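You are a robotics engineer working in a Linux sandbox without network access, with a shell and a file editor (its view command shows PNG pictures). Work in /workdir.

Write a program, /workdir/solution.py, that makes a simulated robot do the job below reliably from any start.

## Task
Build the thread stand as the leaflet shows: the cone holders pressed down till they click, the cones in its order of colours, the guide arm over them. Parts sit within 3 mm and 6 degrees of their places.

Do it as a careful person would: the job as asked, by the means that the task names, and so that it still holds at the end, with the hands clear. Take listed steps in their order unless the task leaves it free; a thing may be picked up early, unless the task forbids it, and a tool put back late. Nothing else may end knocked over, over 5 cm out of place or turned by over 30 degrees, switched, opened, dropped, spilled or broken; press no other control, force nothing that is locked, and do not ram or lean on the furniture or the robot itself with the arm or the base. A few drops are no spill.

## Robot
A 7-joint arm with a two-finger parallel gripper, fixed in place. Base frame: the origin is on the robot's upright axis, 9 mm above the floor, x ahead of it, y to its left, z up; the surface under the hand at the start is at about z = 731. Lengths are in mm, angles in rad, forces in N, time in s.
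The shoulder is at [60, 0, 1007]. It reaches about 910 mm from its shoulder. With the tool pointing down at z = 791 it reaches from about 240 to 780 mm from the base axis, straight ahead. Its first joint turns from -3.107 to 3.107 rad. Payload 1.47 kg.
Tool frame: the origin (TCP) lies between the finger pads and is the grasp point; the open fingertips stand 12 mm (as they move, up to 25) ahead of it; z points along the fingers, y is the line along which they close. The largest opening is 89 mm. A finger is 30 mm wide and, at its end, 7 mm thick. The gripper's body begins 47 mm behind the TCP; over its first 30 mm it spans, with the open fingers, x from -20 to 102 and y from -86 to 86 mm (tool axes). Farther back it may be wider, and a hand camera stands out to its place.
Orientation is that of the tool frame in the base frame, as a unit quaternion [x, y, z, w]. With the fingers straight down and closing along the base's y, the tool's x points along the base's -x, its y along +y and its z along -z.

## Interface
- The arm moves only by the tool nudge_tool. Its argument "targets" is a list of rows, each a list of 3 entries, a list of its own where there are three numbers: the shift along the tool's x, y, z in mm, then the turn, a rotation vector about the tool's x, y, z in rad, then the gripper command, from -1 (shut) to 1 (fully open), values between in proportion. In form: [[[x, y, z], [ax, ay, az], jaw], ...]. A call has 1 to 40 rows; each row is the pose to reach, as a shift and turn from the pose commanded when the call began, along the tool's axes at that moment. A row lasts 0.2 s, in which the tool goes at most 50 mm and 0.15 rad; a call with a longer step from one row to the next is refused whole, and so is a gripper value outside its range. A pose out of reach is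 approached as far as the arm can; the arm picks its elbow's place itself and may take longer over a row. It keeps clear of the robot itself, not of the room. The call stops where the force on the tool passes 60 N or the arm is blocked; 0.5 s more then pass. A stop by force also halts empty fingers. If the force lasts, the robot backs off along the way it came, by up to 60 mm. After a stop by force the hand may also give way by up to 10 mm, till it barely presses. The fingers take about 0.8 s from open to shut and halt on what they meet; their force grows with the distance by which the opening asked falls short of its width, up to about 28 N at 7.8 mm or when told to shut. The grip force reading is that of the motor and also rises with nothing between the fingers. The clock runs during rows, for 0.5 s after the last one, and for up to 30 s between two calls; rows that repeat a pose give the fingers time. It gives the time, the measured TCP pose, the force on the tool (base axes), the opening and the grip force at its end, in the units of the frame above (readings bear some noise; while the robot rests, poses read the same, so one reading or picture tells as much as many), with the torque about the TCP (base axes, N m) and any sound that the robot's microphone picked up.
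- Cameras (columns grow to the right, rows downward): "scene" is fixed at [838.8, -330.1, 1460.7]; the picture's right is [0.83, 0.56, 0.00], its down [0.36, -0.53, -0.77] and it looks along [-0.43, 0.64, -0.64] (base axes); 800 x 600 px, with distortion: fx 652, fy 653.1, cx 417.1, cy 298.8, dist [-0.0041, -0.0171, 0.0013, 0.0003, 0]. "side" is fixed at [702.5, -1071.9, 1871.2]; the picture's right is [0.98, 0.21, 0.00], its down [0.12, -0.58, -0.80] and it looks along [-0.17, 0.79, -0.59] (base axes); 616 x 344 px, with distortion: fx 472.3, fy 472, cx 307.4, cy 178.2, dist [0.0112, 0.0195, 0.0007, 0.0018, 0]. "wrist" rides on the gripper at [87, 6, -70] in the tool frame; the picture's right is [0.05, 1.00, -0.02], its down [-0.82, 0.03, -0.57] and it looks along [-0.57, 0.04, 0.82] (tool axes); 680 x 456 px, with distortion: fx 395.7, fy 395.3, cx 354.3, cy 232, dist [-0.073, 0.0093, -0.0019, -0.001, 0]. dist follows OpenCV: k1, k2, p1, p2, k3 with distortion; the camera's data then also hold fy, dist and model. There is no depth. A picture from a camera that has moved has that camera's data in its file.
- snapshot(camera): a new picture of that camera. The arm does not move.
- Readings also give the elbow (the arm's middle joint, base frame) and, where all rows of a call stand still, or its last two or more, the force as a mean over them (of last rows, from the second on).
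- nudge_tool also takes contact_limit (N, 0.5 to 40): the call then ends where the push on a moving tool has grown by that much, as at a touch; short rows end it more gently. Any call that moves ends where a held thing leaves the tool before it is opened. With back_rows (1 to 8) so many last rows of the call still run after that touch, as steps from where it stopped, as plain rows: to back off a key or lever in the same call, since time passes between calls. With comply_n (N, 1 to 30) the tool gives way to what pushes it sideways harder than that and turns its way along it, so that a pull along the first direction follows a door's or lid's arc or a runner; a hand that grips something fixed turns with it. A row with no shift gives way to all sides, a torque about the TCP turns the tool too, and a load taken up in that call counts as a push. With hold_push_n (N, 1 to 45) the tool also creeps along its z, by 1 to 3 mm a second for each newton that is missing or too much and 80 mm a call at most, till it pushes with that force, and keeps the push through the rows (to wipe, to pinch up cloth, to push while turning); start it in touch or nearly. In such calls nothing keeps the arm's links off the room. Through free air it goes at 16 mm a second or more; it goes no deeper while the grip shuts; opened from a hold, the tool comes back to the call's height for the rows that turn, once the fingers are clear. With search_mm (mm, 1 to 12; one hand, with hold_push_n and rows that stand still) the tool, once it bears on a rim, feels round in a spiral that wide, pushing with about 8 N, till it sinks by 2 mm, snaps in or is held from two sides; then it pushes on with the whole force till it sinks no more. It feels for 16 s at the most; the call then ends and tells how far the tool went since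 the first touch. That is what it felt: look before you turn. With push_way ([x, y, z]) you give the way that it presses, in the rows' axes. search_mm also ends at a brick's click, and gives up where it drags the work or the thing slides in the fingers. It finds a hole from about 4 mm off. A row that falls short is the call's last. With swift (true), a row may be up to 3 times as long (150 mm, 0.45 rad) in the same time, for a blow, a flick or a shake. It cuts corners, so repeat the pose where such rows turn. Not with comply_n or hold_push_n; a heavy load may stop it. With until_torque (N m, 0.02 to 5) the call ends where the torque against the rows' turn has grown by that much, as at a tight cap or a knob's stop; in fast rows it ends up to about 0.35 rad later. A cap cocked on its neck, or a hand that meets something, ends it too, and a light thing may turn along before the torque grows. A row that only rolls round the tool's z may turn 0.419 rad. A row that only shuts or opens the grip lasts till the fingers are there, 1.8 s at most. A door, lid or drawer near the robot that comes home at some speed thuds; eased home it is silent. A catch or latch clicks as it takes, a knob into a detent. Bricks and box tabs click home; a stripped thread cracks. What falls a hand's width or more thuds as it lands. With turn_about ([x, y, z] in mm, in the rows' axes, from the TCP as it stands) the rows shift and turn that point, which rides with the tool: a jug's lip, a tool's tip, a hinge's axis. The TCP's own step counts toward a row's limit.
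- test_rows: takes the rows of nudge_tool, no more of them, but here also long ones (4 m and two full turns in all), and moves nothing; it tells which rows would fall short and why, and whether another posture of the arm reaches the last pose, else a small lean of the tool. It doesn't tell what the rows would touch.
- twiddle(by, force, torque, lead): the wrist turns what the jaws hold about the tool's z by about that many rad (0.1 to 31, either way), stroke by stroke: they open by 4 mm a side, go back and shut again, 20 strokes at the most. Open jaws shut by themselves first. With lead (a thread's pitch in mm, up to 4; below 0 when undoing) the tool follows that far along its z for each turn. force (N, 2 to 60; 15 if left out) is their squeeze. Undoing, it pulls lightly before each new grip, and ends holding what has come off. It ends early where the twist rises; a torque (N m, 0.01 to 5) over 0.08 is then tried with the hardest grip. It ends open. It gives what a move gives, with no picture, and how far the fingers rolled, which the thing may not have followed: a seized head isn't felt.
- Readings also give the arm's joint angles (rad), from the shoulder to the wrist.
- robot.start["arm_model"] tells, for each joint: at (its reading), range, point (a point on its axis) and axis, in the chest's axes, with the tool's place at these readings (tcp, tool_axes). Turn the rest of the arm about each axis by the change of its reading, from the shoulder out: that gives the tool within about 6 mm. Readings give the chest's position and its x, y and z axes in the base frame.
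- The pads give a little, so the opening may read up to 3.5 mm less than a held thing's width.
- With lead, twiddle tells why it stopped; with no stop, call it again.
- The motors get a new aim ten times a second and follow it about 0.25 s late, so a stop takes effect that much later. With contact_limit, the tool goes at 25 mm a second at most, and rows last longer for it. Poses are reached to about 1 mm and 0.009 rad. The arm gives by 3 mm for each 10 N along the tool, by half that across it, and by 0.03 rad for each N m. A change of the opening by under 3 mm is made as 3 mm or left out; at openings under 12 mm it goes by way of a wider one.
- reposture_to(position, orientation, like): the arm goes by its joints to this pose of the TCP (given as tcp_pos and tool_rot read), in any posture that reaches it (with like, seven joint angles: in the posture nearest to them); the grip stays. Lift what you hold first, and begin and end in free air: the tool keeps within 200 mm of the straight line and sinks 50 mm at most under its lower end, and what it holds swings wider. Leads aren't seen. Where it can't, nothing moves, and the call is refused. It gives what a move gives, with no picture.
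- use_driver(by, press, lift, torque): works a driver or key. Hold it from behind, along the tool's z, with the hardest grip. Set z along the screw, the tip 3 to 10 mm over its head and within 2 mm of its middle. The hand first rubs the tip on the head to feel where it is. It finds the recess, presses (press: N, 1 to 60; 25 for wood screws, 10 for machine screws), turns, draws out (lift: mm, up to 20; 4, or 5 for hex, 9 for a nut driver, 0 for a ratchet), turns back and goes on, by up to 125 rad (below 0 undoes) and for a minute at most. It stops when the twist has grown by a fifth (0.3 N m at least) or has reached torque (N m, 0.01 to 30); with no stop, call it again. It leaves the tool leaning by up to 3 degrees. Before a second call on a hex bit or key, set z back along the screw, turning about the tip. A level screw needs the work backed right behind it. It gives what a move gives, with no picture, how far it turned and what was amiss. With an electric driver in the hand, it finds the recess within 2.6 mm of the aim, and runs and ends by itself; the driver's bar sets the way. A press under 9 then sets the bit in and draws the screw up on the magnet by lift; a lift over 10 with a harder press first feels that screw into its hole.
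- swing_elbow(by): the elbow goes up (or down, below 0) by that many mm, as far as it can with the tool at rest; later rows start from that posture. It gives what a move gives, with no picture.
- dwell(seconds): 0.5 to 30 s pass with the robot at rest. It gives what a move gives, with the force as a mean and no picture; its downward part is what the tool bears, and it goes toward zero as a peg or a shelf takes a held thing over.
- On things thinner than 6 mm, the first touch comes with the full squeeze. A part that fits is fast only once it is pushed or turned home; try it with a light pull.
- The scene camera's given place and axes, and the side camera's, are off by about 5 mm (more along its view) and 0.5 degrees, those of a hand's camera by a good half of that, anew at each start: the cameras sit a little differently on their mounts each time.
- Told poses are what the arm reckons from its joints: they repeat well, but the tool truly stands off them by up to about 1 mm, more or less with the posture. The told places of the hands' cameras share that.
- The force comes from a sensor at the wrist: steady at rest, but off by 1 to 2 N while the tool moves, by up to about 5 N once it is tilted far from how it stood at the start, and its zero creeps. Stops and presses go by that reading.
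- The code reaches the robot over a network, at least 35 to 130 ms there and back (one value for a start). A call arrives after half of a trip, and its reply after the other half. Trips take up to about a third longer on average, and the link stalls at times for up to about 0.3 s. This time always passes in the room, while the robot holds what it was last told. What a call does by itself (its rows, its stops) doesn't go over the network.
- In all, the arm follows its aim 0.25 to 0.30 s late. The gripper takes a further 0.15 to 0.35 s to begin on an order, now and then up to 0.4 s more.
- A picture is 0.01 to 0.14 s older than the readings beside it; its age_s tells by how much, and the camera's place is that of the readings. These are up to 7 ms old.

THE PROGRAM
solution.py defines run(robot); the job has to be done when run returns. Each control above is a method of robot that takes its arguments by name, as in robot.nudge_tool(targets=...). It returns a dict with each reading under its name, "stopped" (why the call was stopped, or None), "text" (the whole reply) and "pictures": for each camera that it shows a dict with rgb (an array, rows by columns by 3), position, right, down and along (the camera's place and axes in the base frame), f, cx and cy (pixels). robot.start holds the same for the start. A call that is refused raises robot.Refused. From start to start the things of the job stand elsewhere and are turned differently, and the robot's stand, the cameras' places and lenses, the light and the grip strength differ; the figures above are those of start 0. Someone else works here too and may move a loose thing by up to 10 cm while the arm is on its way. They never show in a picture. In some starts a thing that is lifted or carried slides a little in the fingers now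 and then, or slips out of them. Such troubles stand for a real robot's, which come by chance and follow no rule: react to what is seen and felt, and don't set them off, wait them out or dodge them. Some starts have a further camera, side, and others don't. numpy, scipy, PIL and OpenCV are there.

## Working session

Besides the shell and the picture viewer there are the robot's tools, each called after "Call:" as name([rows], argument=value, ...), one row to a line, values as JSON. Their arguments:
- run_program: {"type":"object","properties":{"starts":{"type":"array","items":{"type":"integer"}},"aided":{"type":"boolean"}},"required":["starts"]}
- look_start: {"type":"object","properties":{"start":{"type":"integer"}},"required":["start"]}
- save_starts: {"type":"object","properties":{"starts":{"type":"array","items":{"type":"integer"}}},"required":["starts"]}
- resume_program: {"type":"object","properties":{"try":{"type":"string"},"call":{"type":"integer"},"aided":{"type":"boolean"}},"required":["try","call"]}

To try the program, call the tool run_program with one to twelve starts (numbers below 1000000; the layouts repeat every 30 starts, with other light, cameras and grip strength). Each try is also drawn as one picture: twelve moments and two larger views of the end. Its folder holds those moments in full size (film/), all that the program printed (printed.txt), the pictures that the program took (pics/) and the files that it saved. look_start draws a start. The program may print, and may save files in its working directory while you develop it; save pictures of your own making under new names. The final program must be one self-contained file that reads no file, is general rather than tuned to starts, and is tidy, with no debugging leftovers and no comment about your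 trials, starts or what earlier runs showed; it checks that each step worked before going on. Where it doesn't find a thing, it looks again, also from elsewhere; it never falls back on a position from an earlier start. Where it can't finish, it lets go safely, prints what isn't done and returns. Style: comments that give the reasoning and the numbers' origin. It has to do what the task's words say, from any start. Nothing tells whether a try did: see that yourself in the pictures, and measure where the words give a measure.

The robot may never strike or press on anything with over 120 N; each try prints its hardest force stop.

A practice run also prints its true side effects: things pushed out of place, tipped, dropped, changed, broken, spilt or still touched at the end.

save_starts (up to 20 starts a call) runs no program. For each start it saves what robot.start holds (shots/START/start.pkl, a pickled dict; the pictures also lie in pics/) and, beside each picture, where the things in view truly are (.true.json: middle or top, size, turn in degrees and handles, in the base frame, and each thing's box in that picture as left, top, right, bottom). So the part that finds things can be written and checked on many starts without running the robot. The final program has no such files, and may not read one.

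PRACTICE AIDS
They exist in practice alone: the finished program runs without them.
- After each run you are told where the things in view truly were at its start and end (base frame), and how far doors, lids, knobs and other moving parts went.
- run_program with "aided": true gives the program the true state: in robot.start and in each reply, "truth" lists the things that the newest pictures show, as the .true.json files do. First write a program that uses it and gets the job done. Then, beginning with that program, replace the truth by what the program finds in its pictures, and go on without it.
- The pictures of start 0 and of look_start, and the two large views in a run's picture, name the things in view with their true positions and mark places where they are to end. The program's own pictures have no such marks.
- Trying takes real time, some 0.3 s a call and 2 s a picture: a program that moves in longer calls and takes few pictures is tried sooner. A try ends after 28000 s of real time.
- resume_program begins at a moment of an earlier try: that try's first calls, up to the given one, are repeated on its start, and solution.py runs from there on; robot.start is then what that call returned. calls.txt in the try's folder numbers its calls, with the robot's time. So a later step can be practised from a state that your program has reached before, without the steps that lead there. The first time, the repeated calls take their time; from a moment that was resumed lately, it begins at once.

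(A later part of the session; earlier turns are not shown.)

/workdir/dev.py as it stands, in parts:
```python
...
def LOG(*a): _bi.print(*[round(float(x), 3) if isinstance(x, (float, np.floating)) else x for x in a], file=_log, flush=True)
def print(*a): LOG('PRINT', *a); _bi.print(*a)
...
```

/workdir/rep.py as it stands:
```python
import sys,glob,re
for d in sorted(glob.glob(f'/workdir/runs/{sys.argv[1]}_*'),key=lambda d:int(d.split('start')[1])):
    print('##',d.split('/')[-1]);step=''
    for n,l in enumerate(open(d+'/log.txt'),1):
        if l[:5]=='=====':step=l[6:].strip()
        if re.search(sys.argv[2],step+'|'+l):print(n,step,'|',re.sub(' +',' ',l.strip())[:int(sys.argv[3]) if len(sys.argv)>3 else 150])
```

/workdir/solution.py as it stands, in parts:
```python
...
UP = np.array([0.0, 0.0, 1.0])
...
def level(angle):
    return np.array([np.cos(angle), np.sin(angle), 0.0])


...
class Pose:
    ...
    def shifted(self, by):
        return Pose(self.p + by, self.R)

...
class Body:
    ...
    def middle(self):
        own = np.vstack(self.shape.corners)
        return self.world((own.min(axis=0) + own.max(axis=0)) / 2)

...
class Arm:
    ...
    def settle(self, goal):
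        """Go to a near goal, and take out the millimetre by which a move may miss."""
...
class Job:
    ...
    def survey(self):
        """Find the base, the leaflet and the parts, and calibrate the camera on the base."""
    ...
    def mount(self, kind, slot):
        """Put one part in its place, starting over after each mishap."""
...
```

Call:
resume_program(try="025_start130", call=99)

```text
start 130: the program ran to its end; ended at 899 s after 309 calls; force stops 0; side effects: ts pad1 is still touched; picture: runs/031_start130/film.png
truly, at the start (base frame, mm): spool dish middle [432.0, 614.0, 736.0], turned -154.0 degrees; spool cushion middle [283.0, 361.0, 735.0], turned -16.0 degrees; gold topstitch cone middle [174.0, 427.0, 786.0], turned 74.0 degrees; spool dish middle [16.0, 694.0, 736.0], turned 41.0 degrees; spool cushion middle [556.0, 522.0, 735.0], turned -21.0 degrees; rust topstitch cone middle [680.0, 125.0, 786.0], turned -160.0 degrees; spool dish middle [138.0, 539.0, 736.0], turned 169.0 degrees; spool cushion middle [-49.0, 613.0, 735.0], turned -121.0 degrees; navy topstitch cone middle [440.0, 203.0, 786.0], turned 72.0 degrees; square mast middle [699.0, 447.0, 867.0], turned 121.0 degrees; thread guide arm middle [161.0, 755.0, 746.0], turned 23.0 degrees; cone holder middle [525.0, 95.0, 752.0], turned 173.0 degrees; cone holder middle [532.0, 225.0, 752.0], turned 162.0 degrees; cone holder middle [367.0, 318.0, 752.0], turned 168.0 degrees; thread stand base middle [392.0, 462.0, 779.0], turned -34.0 degrees
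truly, at the end (base frame, mm): spool dish middle [455.0, 392.0, 750.0], turned 110.0 degrees; spool cushion middle [362.0, 495.0, 756.0], turned 61.0 degrees; gold topstitch cone middle [174.0, 427.0, 786.0], turned 74.0 degrees; spool dish middle [379.0, 443.0, 750.0], turned -118.0 degrees; spool cushion middle [300.0, 498.0, 854.0], turned 41.0 degrees; rust topstitch cone middle [680.0, 125.0, 786.0], turned -160.0 degrees; spool dish middle [301.0, 496.0, 750.0], turned 54.0 degrees; spool cushion middle [301.0, 496.0, 754.0], turned 103.0 degrees; navy topstitch cone middle [440.0, 203.0, 786.0], turned 72.0 degrees; square mast middle [699.0, 447.0, 867.0], turned 121.0 degrees; thread guide arm middle [161.0, 755.0, 746.0], turned 23.0 degrees; cone holder middle [525.0, 95.0, 752.0], turned 173.0 degrees; cone holder middle [532.0, 225.0, 752.0], turned 162.0 degrees; cone holder middle [367.0, 318.0, 752.0], turned 168.0 degrees; thread stand base middle [392.0, 463.0, 779.0], turned -34.0 degrees; thread stand leaflet middle [525.0, 764.0, 863.0], turned -43.0 degrees
cushion: the picture doesn't show it in its place
cushion: the picture doesn't show it in its place
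cushion: the picture doesn't show it sitting in the fingers as it was taken
cushion: the picture doesn't show it sitting in the fingers as it was taken
cushion: the picture doesn't show it in its place
cushion: it lies where the hand can't take it
cushion: it lies where the hand can't take it
cushion: it lies where the hand can't take it
cushion: it lies where the hand can't take it
cushion: it lies where the hand can't take it
cushion: the picture doesn't show it sitting in the fingers as it was taken
cushion: the picture doesn't show it sitting in the fingers as it was taken
CRASH Stuck(Trouble("the picture doesn't show it sitting in the fingers as it was taken"))
```

```bash
cd /workdir && grep -n "PRINT\|PLACED\|ANEW\|^SIGHT\|^HELD\|^GRASP\|^GRIP\|^RIM\|^FEEL\|^TIP" runs/031_start130/log.txt | sed 's/  */ /g' | cut -c1-130 | head -60
```

```text
11:PLACED cushion [ 0.24 -0.36 -0.65] 0.269 0.905 0.964
15:SIGHT cushion [282.87 361.83 731.61] [0.03 0.2 0. ] yaw 0.0 tilt 0.0 sup 0.901 col 0.993
16:GRASP cushion [425.1 1.02 755.35 0. 0. -0.79] 0.393 70.997
21:SIGHT cushion [282.85 362.83 731.61] [-0.01 1. 0. ] yaw 0.0 tilt 0.0 sup 0.435 col 0.968
23:GRIP 51.912 37.3 21.4
27:HELD [-8.03 -2.19 19.21] [-9.5 2.21 -4.86] [-0.32 -5.18 -0.01] 0.532 0.108
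32:FEEL 4.827 [0. 0.4 0.5]
40:TIP [ 0.39 -0.36 0.4 ]
45:HELD [-8.21 -2.48 20.26] [0.06 0.29 1.05] [-0.03 -0.6 -0.01] 0.101 0.101
52:PLACED cushion [ 0. 0. -4.] 0.0 0.0 0.977
53:PRINT cushion: the picture doesn't show it in its place
62:PLACED cushion [ 0. 0. -4.] 0.0 0.0 0.951
85:ANEW cushion (array([323.46, 452.41, 757.72]), 0.29866617433584275)
89:SIGHT cushion [323.06 453.84 752.82] [ 0.24 0.07 -0.02] yaw 2.326 tilt 0.302 sup 0.94 col None
90:GRASP cushion [521.29 1.04 778.32 -0.12 -0.08 -0.98] 5.165 70.997
95:SIGHT cushion [322.72 453.77 752.07] [-0.35 -0.07 -0.75] yaw 0.523 tilt 0.305 sup 0.893 col None
97:GRIP 52.997 35.6 17.9
101:HELD [ 2.93 -1.8 20.05] [-4.04 1.88 -8.39] [-0.83 -5.02 0.39] 0.738 0.25
106:FEEL 8.754 [-0.7 0.2 1. ]
114:TIP [-0.39 0.97 0.9 ]
121:HELD [ 2.89 -1.59 19.86] [ 0.1 -0.21 -0.19] [-0.01 -1. 0. ] 0.138 0.138
129:PLACED cushion [ 0. 0. -4.] 0.0 0.0 0.918
130:PRINT cushion: the picture doesn't show it in its place
139:PLACED cushion [ 0. 0. -4.] 0.0 0.0 0.963
160:ANEW cushion (array([352.66, 470.59, 758.32]), 0.35426854714504424)
164:SIGHT cushion [556.71 522.92 731.61] [1.13 0.61 0. ] yaw 0.0 tilt 0.0 sup 0.905 col 0.997
165:GRASP cushion [725.31 0.81 757.34 -0.07 0.13 0.52] 1.16 70.997
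170:SIGHT cushion [557.61 522.87 731.61] [ 0.9 -0.05 0. ] yaw 0.0 tilt 0.0 sup 0.456 col 0.975
172:GRIP 51.853 38.0 19.2
177:HELD [ 0.67 -1.52 37.66] [12.45 1.54 8.58] [ -0.29 -20.89 -0.02] 0.364 0.081
178:PRINT cushion: the picture doesn't show it sitting in the fingers as it was taken
183:HELD [-7.18 -0.85 12.94] [ -2.65 0.86 -13.85] [-0.11 -0.55 -0.03] 0.248 0.046
205:ANEW cushion (array([161.41, 580.24, 736.72]), 0.0)
209:SIGHT cushion [161.14 580.45 731.61] [-0.27 0.2 0. ] yaw 0.0 tilt 0.0 sup 0.896 col 0.998
210:GRASP cushion [589.31 1.4 755.35 0. 0. -0. ] 0.0 70.997
215:SIGHT cushion [161.04 581.61 731.61] [-0.09 1.16 0. ] yaw 0.0 tilt 0.0 sup 0.413 col 0.975
217:GRIP 51.793 36.8 17.3
221:HELD [-6.74 -1.67 19.04] [-9. 1.67 -5.31] [ 0.02 -5.83 0. ] 0.32 0.104
222:PRINT cushion: the picture doesn't show it sitting in the fingers as it was taken
227:HELD [-6.6 -2.7 18.63] [-9. 2.72 -5.73] [-0.27 -4.67 -0.01] 0.761 0.124
249:ANEW cushion (array([165.17, 587.26, 736.72]), 0.0)
265:ANEW holder None
269:SIGHT cushion [164.86 587.88 731.61] [-0.31 0.63 0. ] yaw 0.0 tilt 0.0 sup 0.883 col 0.999
270:GRASP cushion [597.28 1.39 755.35 0. 0. 0. ] 0.0 70.997
276:SIGHT cushion [165.06 588.64 731.61] [0.2 0.76 0. ] yaw 0.0 tilt 0.0 sup 0.405 col 0.972
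278:GRIP 51.728 36.1 21.1
282:HELD [-6.22 -2.33 17.81] [-7.38 2.36 -6.64] [-0.35 -4.2 -0.02] 0.588 0.06
287:FEEL 8.866 [-0.4 0.1 0.8]
293:TIP [0.03 0.02 0. ]
298:HELD [-6.62 -2.96 20.18] [-0.07 0.65 2.4 ] [-0.14 0.79 -0.02] 0.121 0.121
305:PLACED cushion [ 0. 0. -4.] 0.0 0.0 0.995
306:PRINT cushion: the picture doesn't show it in its place
315:PLACED cushion [ 0. 0. -4.] 0.0 0.0 0.963
328:ANEW cushion None
339:ANEW holder (array([367.08, 318.91, 753.11]), 0.0)
355:ANEW cushion None
360:SIGHT cushion [354.68 468.61 753.52] [ 0.76 -0.73 -0.01] yaw 3.877 tilt 0.354 sup 0.376 col 0.997
367:PRINT cushion: it lies where the hand can't take it
393:ANEW cushion (array([346.93, 494.52, 767.03]), 0.25812640933500886)
415:ANEW cushion None
```

```bash
cd /workdir && cat > e10.py <<'E'
_ease, _rng2, _left = Job.ease_on, [], []
def _e(self, tip):
    if _left:
        _left.pop(); r = _rng2[0]
        tip = tip.shifted(r.uniform(4.5, 7) * level(r.uniform(0, 6.28))); self.arm.settle(tip.shifted(4 * UP))
    return _ease(self, tip)
Job.ease_on = _e
def run(robot):
    job = Job(robot); job.survey(); _rng2.append(np.random.default_rng(int(abs(job.middle[0]) * 1000)))
    try:
        for kind in ('dish', 'cushion'):
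            for slot in (-1, 0, 1):
                LOG('=====', kind, slot); _left[:] = [1, 1]; job.mount(kind, slot)
        print('The cushions are on.')
    except Stuck as e: print('Stopped', e)
E
cat src/*.py e10.py dev.py drop.py > solution.py; echo "SEED = 1
DROP_P = collections.defaultdict(float)" >> solution.py; python3 -m py_compile solution.py
```

```text
(no output)
```

Call:
run_program(starts=[130,124,128,2,5,15], aided=true)

```text
start 130: the program ran to its end; ended at 825 s after 393 calls; force stops 0; side effects: none; picture: runs/032_start130/film.png
truly, at the start (base frame, mm): spool dish middle [432.0, 614.0, 736.0], turned -154.0 degrees; spool cushion middle [283.0, 361.0, 735.0], turned -16.0 degrees; gold topstitch cone middle [174.0, 427.0, 786.0], turned 74.0 degrees; spool dish middle [16.0, 694.0, 736.0], turned 41.0 degrees; spool cushion middle [556.0, 522.0, 735.0], turned -21.0 degrees; rust topstitch cone middle [680.0, 125.0, 786.0], turned -160.0 degrees; spool dish middle [138.0, 539.0, 736.0], turned 169.0 degrees; spool cushion middle [-49.0, 613.0, 735.0], turned -121.0 degrees; navy topstitch cone middle [440.0, 203.0, 786.0], turned 72.0 degrees; square mast middle [699.0, 447.0, 867.0], turned 121.0 degrees; thread guide arm middle [161.0, 755.0, 746.0], turned 23.0 degrees; cone holder middle [525.0, 95.0, 752.0], turned 173.0 degrees; cone holder middle [532.0, 225.0, 752.0], turned 162.0 degrees; cone holder middle [367.0, 318.0, 752.0], turned 168.0 degrees; thread stand base middle [392.0, 462.0, 779.0], turned -34.0 degrees
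truly, at the end (base frame, mm): spool dish middle [459.0, 384.0, 750.0], turned 109.0 degrees; spool cushion middle [458.0, 384.0, 754.0], turned 180.0 degrees; gold topstitch cone middle [174.0, 427.0, 786.0], turned 74.0 degrees; spool dish middle [382.0, 438.0, 750.0], turned -117.0 degrees; spool cushion middle [440.0, 435.0, 756.0], turned 60.0 degrees; rust topstitch cone middle [680.0, 125.0, 786.0], turned -160.0 degrees; spool dish middle [307.0, 491.0, 750.0], turned 50.0 degrees; spool cushion middle [307.0, 490.0, 754.0], turned 66.0 degrees; navy topstitch cone middle [440.0, 203.0, 786.0], turned 72.0 degrees; square mast middle [699.0, 447.0, 867.0], turned 121.0 degrees; thread guide arm middle [161.0, 755.0, 746.0], turned 23.0 degrees; cone holder middle [525.0, 95.0, 752.0], turned 173.0 degrees; cone holder middle [532.0, 225.0, 752.0], turned 162.0 degrees; cone holder middle [367.0, 318.0, 752.0], turned 168.0 degrees; thread stand base middle [396.0, 456.0, 779.0], turned -35.0 degrees; mast rest middle [680.0, 462.0, 749.0], turned -67.0 degrees
The cushions are on.

start 124: the program ran to its end; ended at 739 s after 366 calls; force stops 0; side effects: none; picture: runs/032_start124/film.png
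truly, at the start (base frame, mm): spool dish middle [638.0, -138.0, 741.0], turned 15.0 degrees; spool cushion middle [516.0, 283.0, 740.0], turned -161.0 degrees; gold topstitch cone middle [311.0, -529.0, 786.0], turned 2.0 degrees; spool dish middle [349.0, 136.0, 741.0], turned 60.0 degrees; spool cushion middle [603.0, -19.0, 740.0], turned 179.0 degrees; rust topstitch cone middle [315.0, -109.0, 786.0], turned -102.0 degrees; spool dish middle [623.0, 323.0, 741.0], turned 65.0 degrees; spool cushion middle [340.0, 255.0, 740.0], turned -139.0 degrees; navy topstitch cone middle [461.0, -457.0, 786.0], turned 74.0 degrees; square mast middle [602.0, -366.0, 860.0], turned -115.0 degrees; thread guide arm middle [543.0, 130.0, 750.0], turned -61.0 degrees; cone holder middle [344.0, -288.0, 755.0], turned -94.0 degrees; cone holder middle [346.0, -628.0, 755.0], turned -90.0 degrees; cone holder middle [471.0, -646.0, 755.0], turned 59.0 degrees; thread stand base middle [471.0, -147.0, 779.0], turned -78.0 degrees; mast rest middle [602.0, -366.0, 752.0], turned -115.0 degrees
truly, at the end (base frame, mm): spool dish middle [469.0, -233.0, 754.0], turned -3.0 degrees; spool cushion middle [468.0, -233.0, 757.0], turned 119.0 degrees; gold topstitch cone middle [311.0, -529.0, 786.0], turned 2.0 degrees; spool dish middle [451.0, -151.0, 754.0], turned -45.0 degrees; spool cushion middle [434.0, -69.0, 757.0], turned 72.0 degrees; rust topstitch cone middle [315.0, -109.0, 786.0], turned -102.0 degrees; spool dish middle [433.0, -69.0, 754.0], turned -46.0 degrees; spool cushion middle [451.0, -152.0, 757.0], turned 87.0 degrees; navy topstitch cone middle [461.0, -457.0, 786.0], turned 74.0 degrees; square mast middle [602.0, -366.0, 860.0], turned -115.0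 degrees; thread guide arm middle [543.0, 130.0, 750.0], turned -61.0 degrees; cone holder middle [344.0, -288.0, 755.0], turned -94.0 degrees; cone holder middle [346.0, -628.0, 755.0], turned -90.0 degrees; cone holder middle [471.0, -646.0, 755.0], turned 59.0 degrees; thread stand base middle [471.0, -147.0, 779.0], turned -78.0 degrees; mast rest middle [602.0, -366.0, 752.0], turned -115.0 degrees
The cushions are on.

start 128: the program ran to its end; ended at 831 s after 398 calls; force stops 0; side effects: none; picture: runs/032_start128/film.png
truly, at the start (base frame, mm): spool dish middle [386.0, 334.0, 739.0], turned -134.0 degrees; spool cushion middle [432.0, 153.0, 739.0], turned 13.0 degrees; gold topstitch cone middle [287.0, -433.0, 786.0], turned 81.0 degrees; spool dish middle [309.0, 32.0, 739.0], turned -169.0 degrees; spool cushion middle [558.0, 81.0, 739.0], turned 63.0 degrees; rust topstitch cone middle [314.0, -167.0, 786.0], turned 59.0 degrees; spool dish middle [384.0, 469.0, 739.0], turned 88.0 degrees; spool cushion middle [295.0, 254.0, 739.0], turned -86.0 degrees; navy topstitch cone middle [335.0, -306.0, 786.0], turned 49.0 degrees; square mast middle [466.0, -322.0, 861.0], turned 97.0 degrees; thread guide arm middle [575.0, 321.0, 749.0], turned -24.0 degrees; cone holder middle [350.0, -235.0, 754.0], turned 106.0 degrees; cone holder middle [366.0, -436.0, 754.0], turned -117.0 degrees; cone holder middle [578.0, -433.0, 754.0], turned -55.0 degrees; thread stand base middle [474.0, -88.0, 779.0], turned -86.0 degrees; mast rest middle [471.0, -300.0, 751.0], turned -82.0 degrees
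truly, at the end (base frame, mm): spool dish middle [459.0, -176.0, 753.0], turned 95.0 degrees; spool cushion middle [453.0, -89.0, 756.0], turned -88.0 degrees; gold topstitch cone middle [287.0, -433.0, 786.0], turned 81.0 degrees; spool dish middle [447.0, -4.0, 753.0], turned 98.0 degrees; spool cushion middle [459.0, -174.0, 756.0], turned -23.0 degrees; rust topstitch cone middle [313.0, -167.0, 786.0], turned 59.0 degrees; spool dish middle [452.0, -90.0, 753.0], turned -26.0 degrees; spool cushion middle [446.0, -4.0, 756.0], turned -28.0 degrees; navy topstitch cone middle [335.0, -306.0, 786.0], turned 49.0 degrees; square mast middle [466.0, -322.0, 861.0], turned 97.0 degrees; thread guide arm middle [575.0, 321.0, 749.0], turned -24.0 degrees; cone holder middle [350.0, -235.0, 754.0], turned 106.0 degrees; cone holder middle [366.0, -436.0, 754.0], turned -117.0 degrees; cone holder middle [578.0, -433.0, 754.0], turned -55.0 degrees; thread stand base middle [474.0, -88.0, 779.0], turned -86.0 degrees; mast rest middle [471.0, -300.0, 751.0], turned -82.0 degrees
The cushions are on.

start 2: the program ran to its end; ended at 753 s after 351 calls; force stops 0; side effects: none; picture: runs/032_start2/film.png
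truly, at the start (base frame, mm): spool dish middle [246.0, 326.0, 751.0], turned -97.0 degrees; spool cushion middle [79.0, 426.0, 751.0], turned -120.0 degrees; gold topstitch cone middle [789.0, 146.0, 799.0], turned -66.0 degrees; spool dish middle [314.0, 260.0, 751.0], turned -45.0 degrees; spool cushion middle [318.0, 460.0, 751.0], turned 39.0 degrees; rust topstitch cone middle [380.0, 149.0, 799.0], turned -56.0 degrees; spool dish middle [195.0, 431.0, 751.0], turned 6.0 degrees; spool cushion middle [162.0, 537.0, 751.0], turned -156.0 degrees; navy topstitch cone middle [549.0, 369.0, 799.0], turned 9.0 degrees; square mast middle [667.0, 151.0, 875.0], turned 28.0 degrees; thread guide arm middle [340.0, 601.0, 761.0], turned -64.0 degrees; cone holder middle [488.0, 46.0, 767.0], turned 73.0 degrees; cone holder middle [529.0, 107.0, 767.0], turned -82.0 degrees; cone holder middle [405.0, 87.0, 767.0], turned -49.0 degrees; thread stand base middle [461.0, 283.0, 792.0], turned -65.0 degrees
truly, at the end (base frame, mm): spool dish middle [442.0, 275.0, 765.0], turned 103.0 degrees; spool cushion middle [405.0, 355.0, 768.0], turned 81.0 degrees; gold topstitch cone middle [789.0, 146.0, 799.0], turned -66.0 degrees; spool dish middle [478.0, 195.0, 765.0], turned 171.0 degrees; spool cushion middle [487.0, 253.0, 770.0], turned 18.0 degrees; rust topstitch cone middle [380.0, 149.0, 799.0], turned -56.0 degrees; spool dish middle [405.0, 354.0, 765.0], turned -128.0 degrees; spool cushion middle [451.0, 322.0, 771.0], turned -7.0 degrees; navy topstitch cone middle [549.0, 369.0, 799.0], turned 9.0 degrees; square mast middle [667.0, 151.0, 875.0], turned 28.0 degrees; thread guide arm middle [340.0, 601.0, 761.0], turned -64.0 degrees; cone holder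 middle [488.0, 46.0, 767.0], turned 73.0 degrees; cone holder middle [529.0, 107.0, 767.0], turned -82.0 degrees; cone holder middle [405.0, 87.0, 767.0], turned -49.0 degrees; mast rest middle [691.0, 162.0, 764.0], turned -69.0 degrees; thread stand base middle [461.0, 283.0, 792.0], turned -65.0 degrees
Stopped

start 5: the program ran to its end; ended at 916 s after 444 calls; force stops 0; side effects: none; picture: runs/032_start5/film.png
truly, at the start (base frame, mm): spool dish middle [343.0, 76.0, 745.0], turned -10.0 degrees; spool cushion middle [344.0, 281.0, 745.0], turned 11.0 degrees; gold topstitch cone middle [439.0, -572.0, 792.0], turned 173.0 degrees; spool dish middle [534.0, 160.0, 745.0], turned -110.0 degrees; spool cushion middle [510.0, 430.0, 745.0], turned -53.0 degrees; rust topstitch cone middle [296.0, -572.0, 792.0], turned -8.0 degrees; spool dish middle [355.0, -62.0, 745.0], turned -95.0 degrees; spool cushion middle [432.0, 115.0, 745.0], turned -16.0 degrees; navy topstitch cone middle [632.0, -159.0, 792.0], turned 118.0 degrees; square mast middle [537.0, -344.0, 868.0], turned 108.0 degrees; thread guide arm middle [622.0, 170.0, 755.0], turned 83.0 degrees; cone holder middle [329.0, -324.0, 760.0], turned 12.0 degrees; cone holder middle [618.0, -419.0, 760.0], turned -58.0 degrees; cone holder middle [502.0, -432.0, 760.0], turned 123.0 degrees; thread stand base middle [519.0, -90.0, 785.0], turned -95.0 degrees; thread stand leaflet middle [846.0, -7.0, 873.0], turned -89.0 degrees
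truly, at the end (base frame, mm): spool dish middle [491.0, -175.0, 759.0], turned -123.0 degrees; spool cushion middle [491.0, -174.0, 762.0], turned -96.0 degrees; gold topstitch cone middle [439.0, -572.0, 792.0], turned 173.0 degrees; spool dish middle [498.0, -88.0, 759.0], turned 137.0 degrees; spool cushion middle [505.0, -1.0, 762.0], turned 143.0 degrees; rust topstitch cone middle [296.0, -572.0, 792.0], turned -8.0 degrees; spool dish middle [505.0, -1.0, 759.0], turned -177.0 degrees; spool cushion middle [497.0, -88.0, 762.0], turned -173.0 degrees; navy topstitch cone middle [632.0, -159.0, 792.0], turned 118.0 degrees; square mast middle [537.0, -344.0, 868.0], turned 108.0 degrees; thread guide arm middle [622.0, 170.0, 755.0], turned 83.0 degrees; cone holder middle [329.0, -324.0, 760.0], turned 12.0 degrees; cone holder middle [618.0, -419.0, 760.0], turned -58.0 degrees; cone holder middle [502.0, -432.0, 760.0], turned 123.0 degrees; thread stand base middle [519.0, -90.0, 785.0], turned -95.0 degrees; mast rest middle [537.0, -344.0, 757.0], turned -72.0 degrees
The cushions are on.

start 15: the program ran to its end; ended at 802 s after 386 calls; force stops 0; side effects: none; picture: runs/032_start15/film.png
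truly, at the start (base frame, mm): spool dish middle [378.0, 202.0, 740.0], turned 173.0 degrees; spool cushion middle [408.0, 412.0, 739.0], turned -138.0 degrees; gold topstitch cone middle [433.0, -215.0, 789.0], turned -11.0 degrees; spool dish middle [497.0, 228.0, 740.0], turned 2.0 degrees; spool cushion middle [643.0, 174.0, 739.0], turned -101.0 degrees; rust topstitch cone middle [520.0, -220.0, 789.0], turned -22.0 degrees; spool dish middle [353.0, 86.0, 740.0], turned -117.0 degrees; spool cushion middle [309.0, 394.0, 739.0], turned 110.0 degrees; navy topstitch cone middle [664.0, -93.0, 789.0], turned -51.0 degrees; square mast middle [617.0, -205.0, 870.0], turned -67.0 degrees; thread guide arm middle [579.0, 338.0, 750.0], turned -74.0 degrees; cone holder middle [399.0, -351.0, 756.0], turned -54.0 degrees; cone holder middle [391.0, -13.0, 756.0], turned 176.0 degrees; cone holder middle [724.0, -308.0, 756.0], turned 110.0 degrees; thread stand base middle [523.0, 18.0, 782.0], turned -82.0 degrees; mast rest middle [617.0, -205.0, 753.0], turned -69.0 degrees
truly, at the end (base frame, mm): spool dish middle [488.0, 108.0, 754.0], turned 61.0 degrees; spool cushion middle [470.0, 55.0, 760.0], turned -34.0 degrees; gold topstitch cone middle [433.0, -215.0, 789.0], turned -11.0 degrees; spool dish middle [501.0, 17.0, 754.0], turned -109.0 degrees; spool cushion middle [508.0, 63.0, 769.0], turned -176.0 degrees; rust topstitch cone middle [520.0, -220.0, 789.0], turned -22.0 degrees; spool dish middle [514.0, -74.0, 754.0], turned 178.0 degrees; spool cushion middle [489.0, 108.0, 758.0], turned 44.0 degrees; navy topstitch cone middle [664.0, -93.0, 789.0], turned -51.0 degrees; square mast middle [617.0, -205.0, 870.0], turned -67.0 degrees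; thread guide arm middle [579.0, 338.0, 750.0], turned -74.0 degrees; cone holder middle [399.0, -351.0, 756.0], turned -54.0 degrees; cone holder middle [391.0, -13.0, 756.0], turned 176.0 degrees; cone holder middle [724.0, -308.0, 756.0], turned 110.0 degrees; thread stand base middle [523.0, 20.0, 782.0], turned -82.0 degrees; mast rest middle [617.0, -205.0, 753.0], turned -69.0 degrees
Stopped
```

```bash
cd /workdir && python3 rep.py 032 "^cushion.*\|(PRINT|PLACED|ANEW|TRUE|RAKE)" 95 | sed 's/cushion //g; s/PRINT cushion: //; s/the picture doesn.t show/no/; s/array//' > /tmp/o.txt; awk '/^##/{p=($2~/130|start2$|start15/)} p' /tmp/o.txt | grep -v "no it in its place" | cut -c1-80
```

```text
## 032_start2
141 -1 | no the as it was thought to lie
159 -1 | ANEW (([210.74, 605.24, 750.7 ]), 0.0)
160 -1 | TRUE ((209, 605, 751), 0)
201 -1 | PLACED [ 0.16 -0.18 4.06] 0.168 0.499 0.43
211 -1 | PLACED [0.2 0.03 5.04] 0.136 0.469 0.697
234 -1 | ANEW (([419.67, 355.03, 786.75]), 1.5716531913361815)
235 -1 | TRUE ((418, 355, 788), 90)
284 -1 | PLACED [ 0.06 0.06 -0.35] 0.048 0.401 0.0
294 -1 | PLACED [-0.02 -0.04 -1.03] 0.035 0.419 0.001
312 -1 | ANEW (([451.46, 465.19, 750.7 ]), 0.0)
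313 -1 | TRUE ((450, 466, 751), 180)
350 -1 | PLACED [0.14 0.06 0.03] 0.068 0.928 0.973
395 0 | PLACED [ 0.29 -0.09 -5.45] 0.302 0.54 0.087
405 0 | PLACED [ 0.14 -0.03 0.49] 0.053 0.352 0.282
427 0 | ANEW (([439.93, 309.94, 772.25]), 0.35030955217044657)
428 0 | TRUE ((438, 310, 773), 160)
473 0 | PLACED [ 0.02 -0.02 0.22] 0.045 0.43 0.195
483 0 | PLACED [-0. -0.05 -0.23] 0.063 0.592 0.359
489 1 | RAKE [489.96 0.68 803.79 0. 0. -1.04] [28.28 28.28 0. ]
495 1 | it lies where the hand can't take it
525 1 | ANEW (([488.41, 251.66, 769.77]), 0.24078763560485614)
526 1 | TRUE ((487, 253, 770), 166)
527 1 | it lies where the hand can't take it
556 1 | ANEW (([488.17, 251.87, 769.81]), 0.2427458031380466)
557 1 | TRUE ((487, 253, 770), 166)
558 1 | it lies where the hand can't take it
587 1 | ANEW (([488.17, 251.81, 769.81]), 0.2311047733852559)
588 1 | TRUE ((487, 253, 770), 166)
589 1 | it lies where the hand can't take it
617 1 | ANEW (([451.97, 322.1 , 768.76]), 0.25049475001230237)
618 1 | TRUE ((451, 322, 771), 165)
619 1 | it lies where the hand can't take it
648 1 | ANEW (([452.25, 321.69, 769.51]), 0.23577752472753205)
649 1 | TRUE ((451, 322, 771), 165)
650 1 | it lies where the hand can't take it
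678 1 | ANEW (([452.4 , 321.51, 769.65]), 0.2420568449081782)
679 1 | TRUE ((451, 322, 771), 165)
680 1 | it lies where the hand can't take it
708 1 | ANEW (([488.31, 252.01, 770.18]), 0.23918487830220503)
709 1 | TRUE ((487, 253, 770), 166)
710 1 | it lies where the hand can't take it
737 1 | ANEW (([488.16, 252.32, 769.26]), 0.23686482318080823)
738 1 | TRUE ((487, 253, 770), 166)
739 1 | it lies where the hand can't take it
766 1 | ANEW (([488.25, 252.32, 769.57]), 0.2374145142931453)
767 1 | TRUE ((487, 253, 770), 166)
768 1 | it lies where the hand can't take it
795 1 | ANEW (([488.32, 252.22, 769.45]), 0.24151797455163002)
796 1 | TRUE ((487, 253, 770), 166)
797 1 | it lies where the hand can't take it
825 1 | ANEW (([488.6 , 252.16, 769.75]), 0.28565558198149593)
826 1 | TRUE ((487, 253, 770), 166)
827 1 | it lies where the hand can't take it
828 1 | PRINT Stopped it lies where the hand can't take it
## 032_start15
173 -1 | PLACED [-0.05 -0.25 3.97] 0.161 0.466 0.086
182 -1 | PLACED [ 0.03 0.06 -2.28] 0.094 0.422 0.169
206 -1 | ANEW (([534.7 , 122.09, 760.51]), 0.2629993489632715)
207 -1 | TRUE ((534, 122, 760), 164)
246 -1 | PLACED [ 0.03 -0.07 -0.67] 0.091 0.493 0.014
256 -1 | PLACED [ 0.08 0.25 -1.9 ] 0.329 0.519 0.001
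279 -1 | ANEW (([434.67, 87.71, 748.44]), 0.37281061751143146)
280 -1 | TRUE ((434, 87, 749), 22)
318 -1 | PLACED [ 0.19 -0.11 -1.02] 0.368 0.869 0.972
358 0 | PLACED [ 0.03 -0.09 2.25] 0.03 0.437 0.081
368 0 | PLACED [ 0.01 -0.22 -1.96] 0.138 0.353 0.086
392 0 | ANEW (([475.42, 53.79, 761.15]), 0.2666055406226777)
393 0 | TRUE ((475, 54, 761), 164)
432 0 | PLACED [ 0.07 -0.19 -6.62] 0.227 0.513 0.028
442 0 | PLACED [-0. -0.23 -1.95] 0.15 0.375 0.13
465 0 | ANEW (([508.61, 62.71, 769.35]), 0.3898058606224042)
466 0 | TRUE ((508, 63, 769), 157)
467 0 | it lies where the hand can't take it
494 0 | ANEW (([508.36, 62.71, 769.35]), 0.39592972815508465)
495 0 | TRUE ((508, 63, 769), 157)
521 0 | ANEW (([470.27, 54.91, 759.67]), 0.2349287152446936)
522 0 | TRUE ((470, 55, 760), 165)
523 0 | it lies where the hand can't take it
549 0 | ANEW (([508.42, 63.24, 770.05]), 0.3997992493922155)
550 0 | TRUE ((508, 63, 769), 157)
577 0 | ANEW (([470.65, 54.85, 760.4 ]), 0.21579253916680716)
578 0 | TRUE ((470, 55, 760), 165)
584 0 | there is no room for the hand
598 0 | it lies where the hand can't take it
626 0 | ANEW (([508.57, 62.57, 769.38]), 0.39487288892933115)
627 0 | TRUE ((508, 63, 769), 157)
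653 0 | ANEW (([470.31, 54.91, 759.44]), 0.23599129374704864)
654 0 | TRUE ((470, 55, 760), 165)
655 0 | it lies where the hand can't take it
681 0 | ANEW (([508.49, 62.9 , 769.48]), 0.3986249834527524)
682 0 | TRUE ((508, 63, 769), 157)
709 0 | ANEW (([470.4 , 54.98, 759.86]), 0.21347977316652816)
710 0 | TRUE ((470, 55, 760), 165)
715 0 | there is no room for the hand
730 0 | it lies where the hand can't take it
758 0 | ANEW (([508.72, 62.72, 768.55]), 0.3919414955789666)
759 0 | TRUE ((508, 63, 769), 157)
785 0 | ANEW (([470.4 , 54.99, 760.33]), 0.18590726658378334)
786 0 | TRUE ((470, 55, 760), 165)
787 0 | it lies where the hand can't take it
811 0 | ANEW (([508.51, 62.7 , 769.01]), 0.40452887706256574)
812 0 | TRUE ((508, 63, 769), 157)
839 0 | ANEW (([470.46, 55.22, 759.66]), 0.20148103076198493)
840 0 | TRUE ((470, 55, 760), 165)
846 0 | there is no room for the hand
860 0 | it lies where the hand can't take it
861 0 | PRINT Stopped it lies where the hand can't take it
## 032_start130
155 -1 | it slipped out of the fingers
173 -1 | ANEW (([ 96.21, 597.19, 736.76]), 0.0)
174 -1 | TRUE ((95, 597, 735), 0)
214 -1 | PLACED [ 0.06 0.01 -1.21] 0.105 0.426 0.005
224 -1 | PLACED [ 0.1 0.07 -1.4 ] 0.11 0.46 0.0
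245 -1 | ANEW (([294.42, 429.99, 743.8 ]), 0.3564854312044748)
246 -1 | TRUE ((294, 430, 744), 159)
288 -1 | PLACED [ 0.03 -0.06 -1.77] 0.079 0.436 0.482
298 -1 | PLACED [ 0.08 0.01 -0.58] 0.034 0.312 0.877
318 -1 | ANEW (([305.91, 512.36, 779.87]), 1.2732026733866304)
319 -1 | TRUE ((305, 512, 780), 107)
367 -1 | PLACED [ 0.16 -0.41 -0.17] 0.342 0.888 0.964
407 0 | PLACED [ 0.08 -0.03 -1.14] 0.087 0.446 0.0
417 0 | PLACED [-0.02 0.08 -0.65] 0.082 0.46 0.0
440 0 | ANEW (([321.29, 412.4 , 744.6 ]), 0.36741279673235133)
441 0 | TRUE ((321, 412, 745), 158)
482 0 | PLACED [ 0.01 -0.12 -1.57] 0.056 0.627 0.413
522 1 | PLACED [ 0.08 -0. -0.66] 0.071 0.439 0.0
532 1 | PLACED [ 0.07 0.07 -0.88] 0.075 0.44 0.0
558 1 | ANEW (([402.5 , 457.86, 768.84]), 0.6504313993297156)
559 1 | TRUE
568 1 | the fingers met something on their way down
595 1 | ANEW (([402.7 , 457.94, 769.67]), 0.6460879104383456)
596 1 | TRUE ((402, 457, 769), 37)
605 1 | the fingers met something on their way down
632 1 | ANEW (([467.98, 308.19, 743.42]), 0.31679583285025703)
633 1 | TRUE ((468, 307, 743), 162)
682 1 | PLACED [ 0.15 -0.01 -7.04] 0.032 0.582 0.088
692 1 | PLACED [ 0.06 0.07 -0.98] 0.084 0.37 0.295
717 1 | ANEW (([401.52, 458.89, 769.38]), 2.4838078953703233)
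718 1 | TRUE ((401, 459, 769), 38)
761 1 | ANEW (([158.73, 589.98, 736.76]), 0.0)
762 1 | TRUE ((158, 590, 735), 0)
799 1 | PLACED [-0.21 -0.45 -0.89] 0.279 0.91 0.957
800 1 | PRINT The cushions are on.
```

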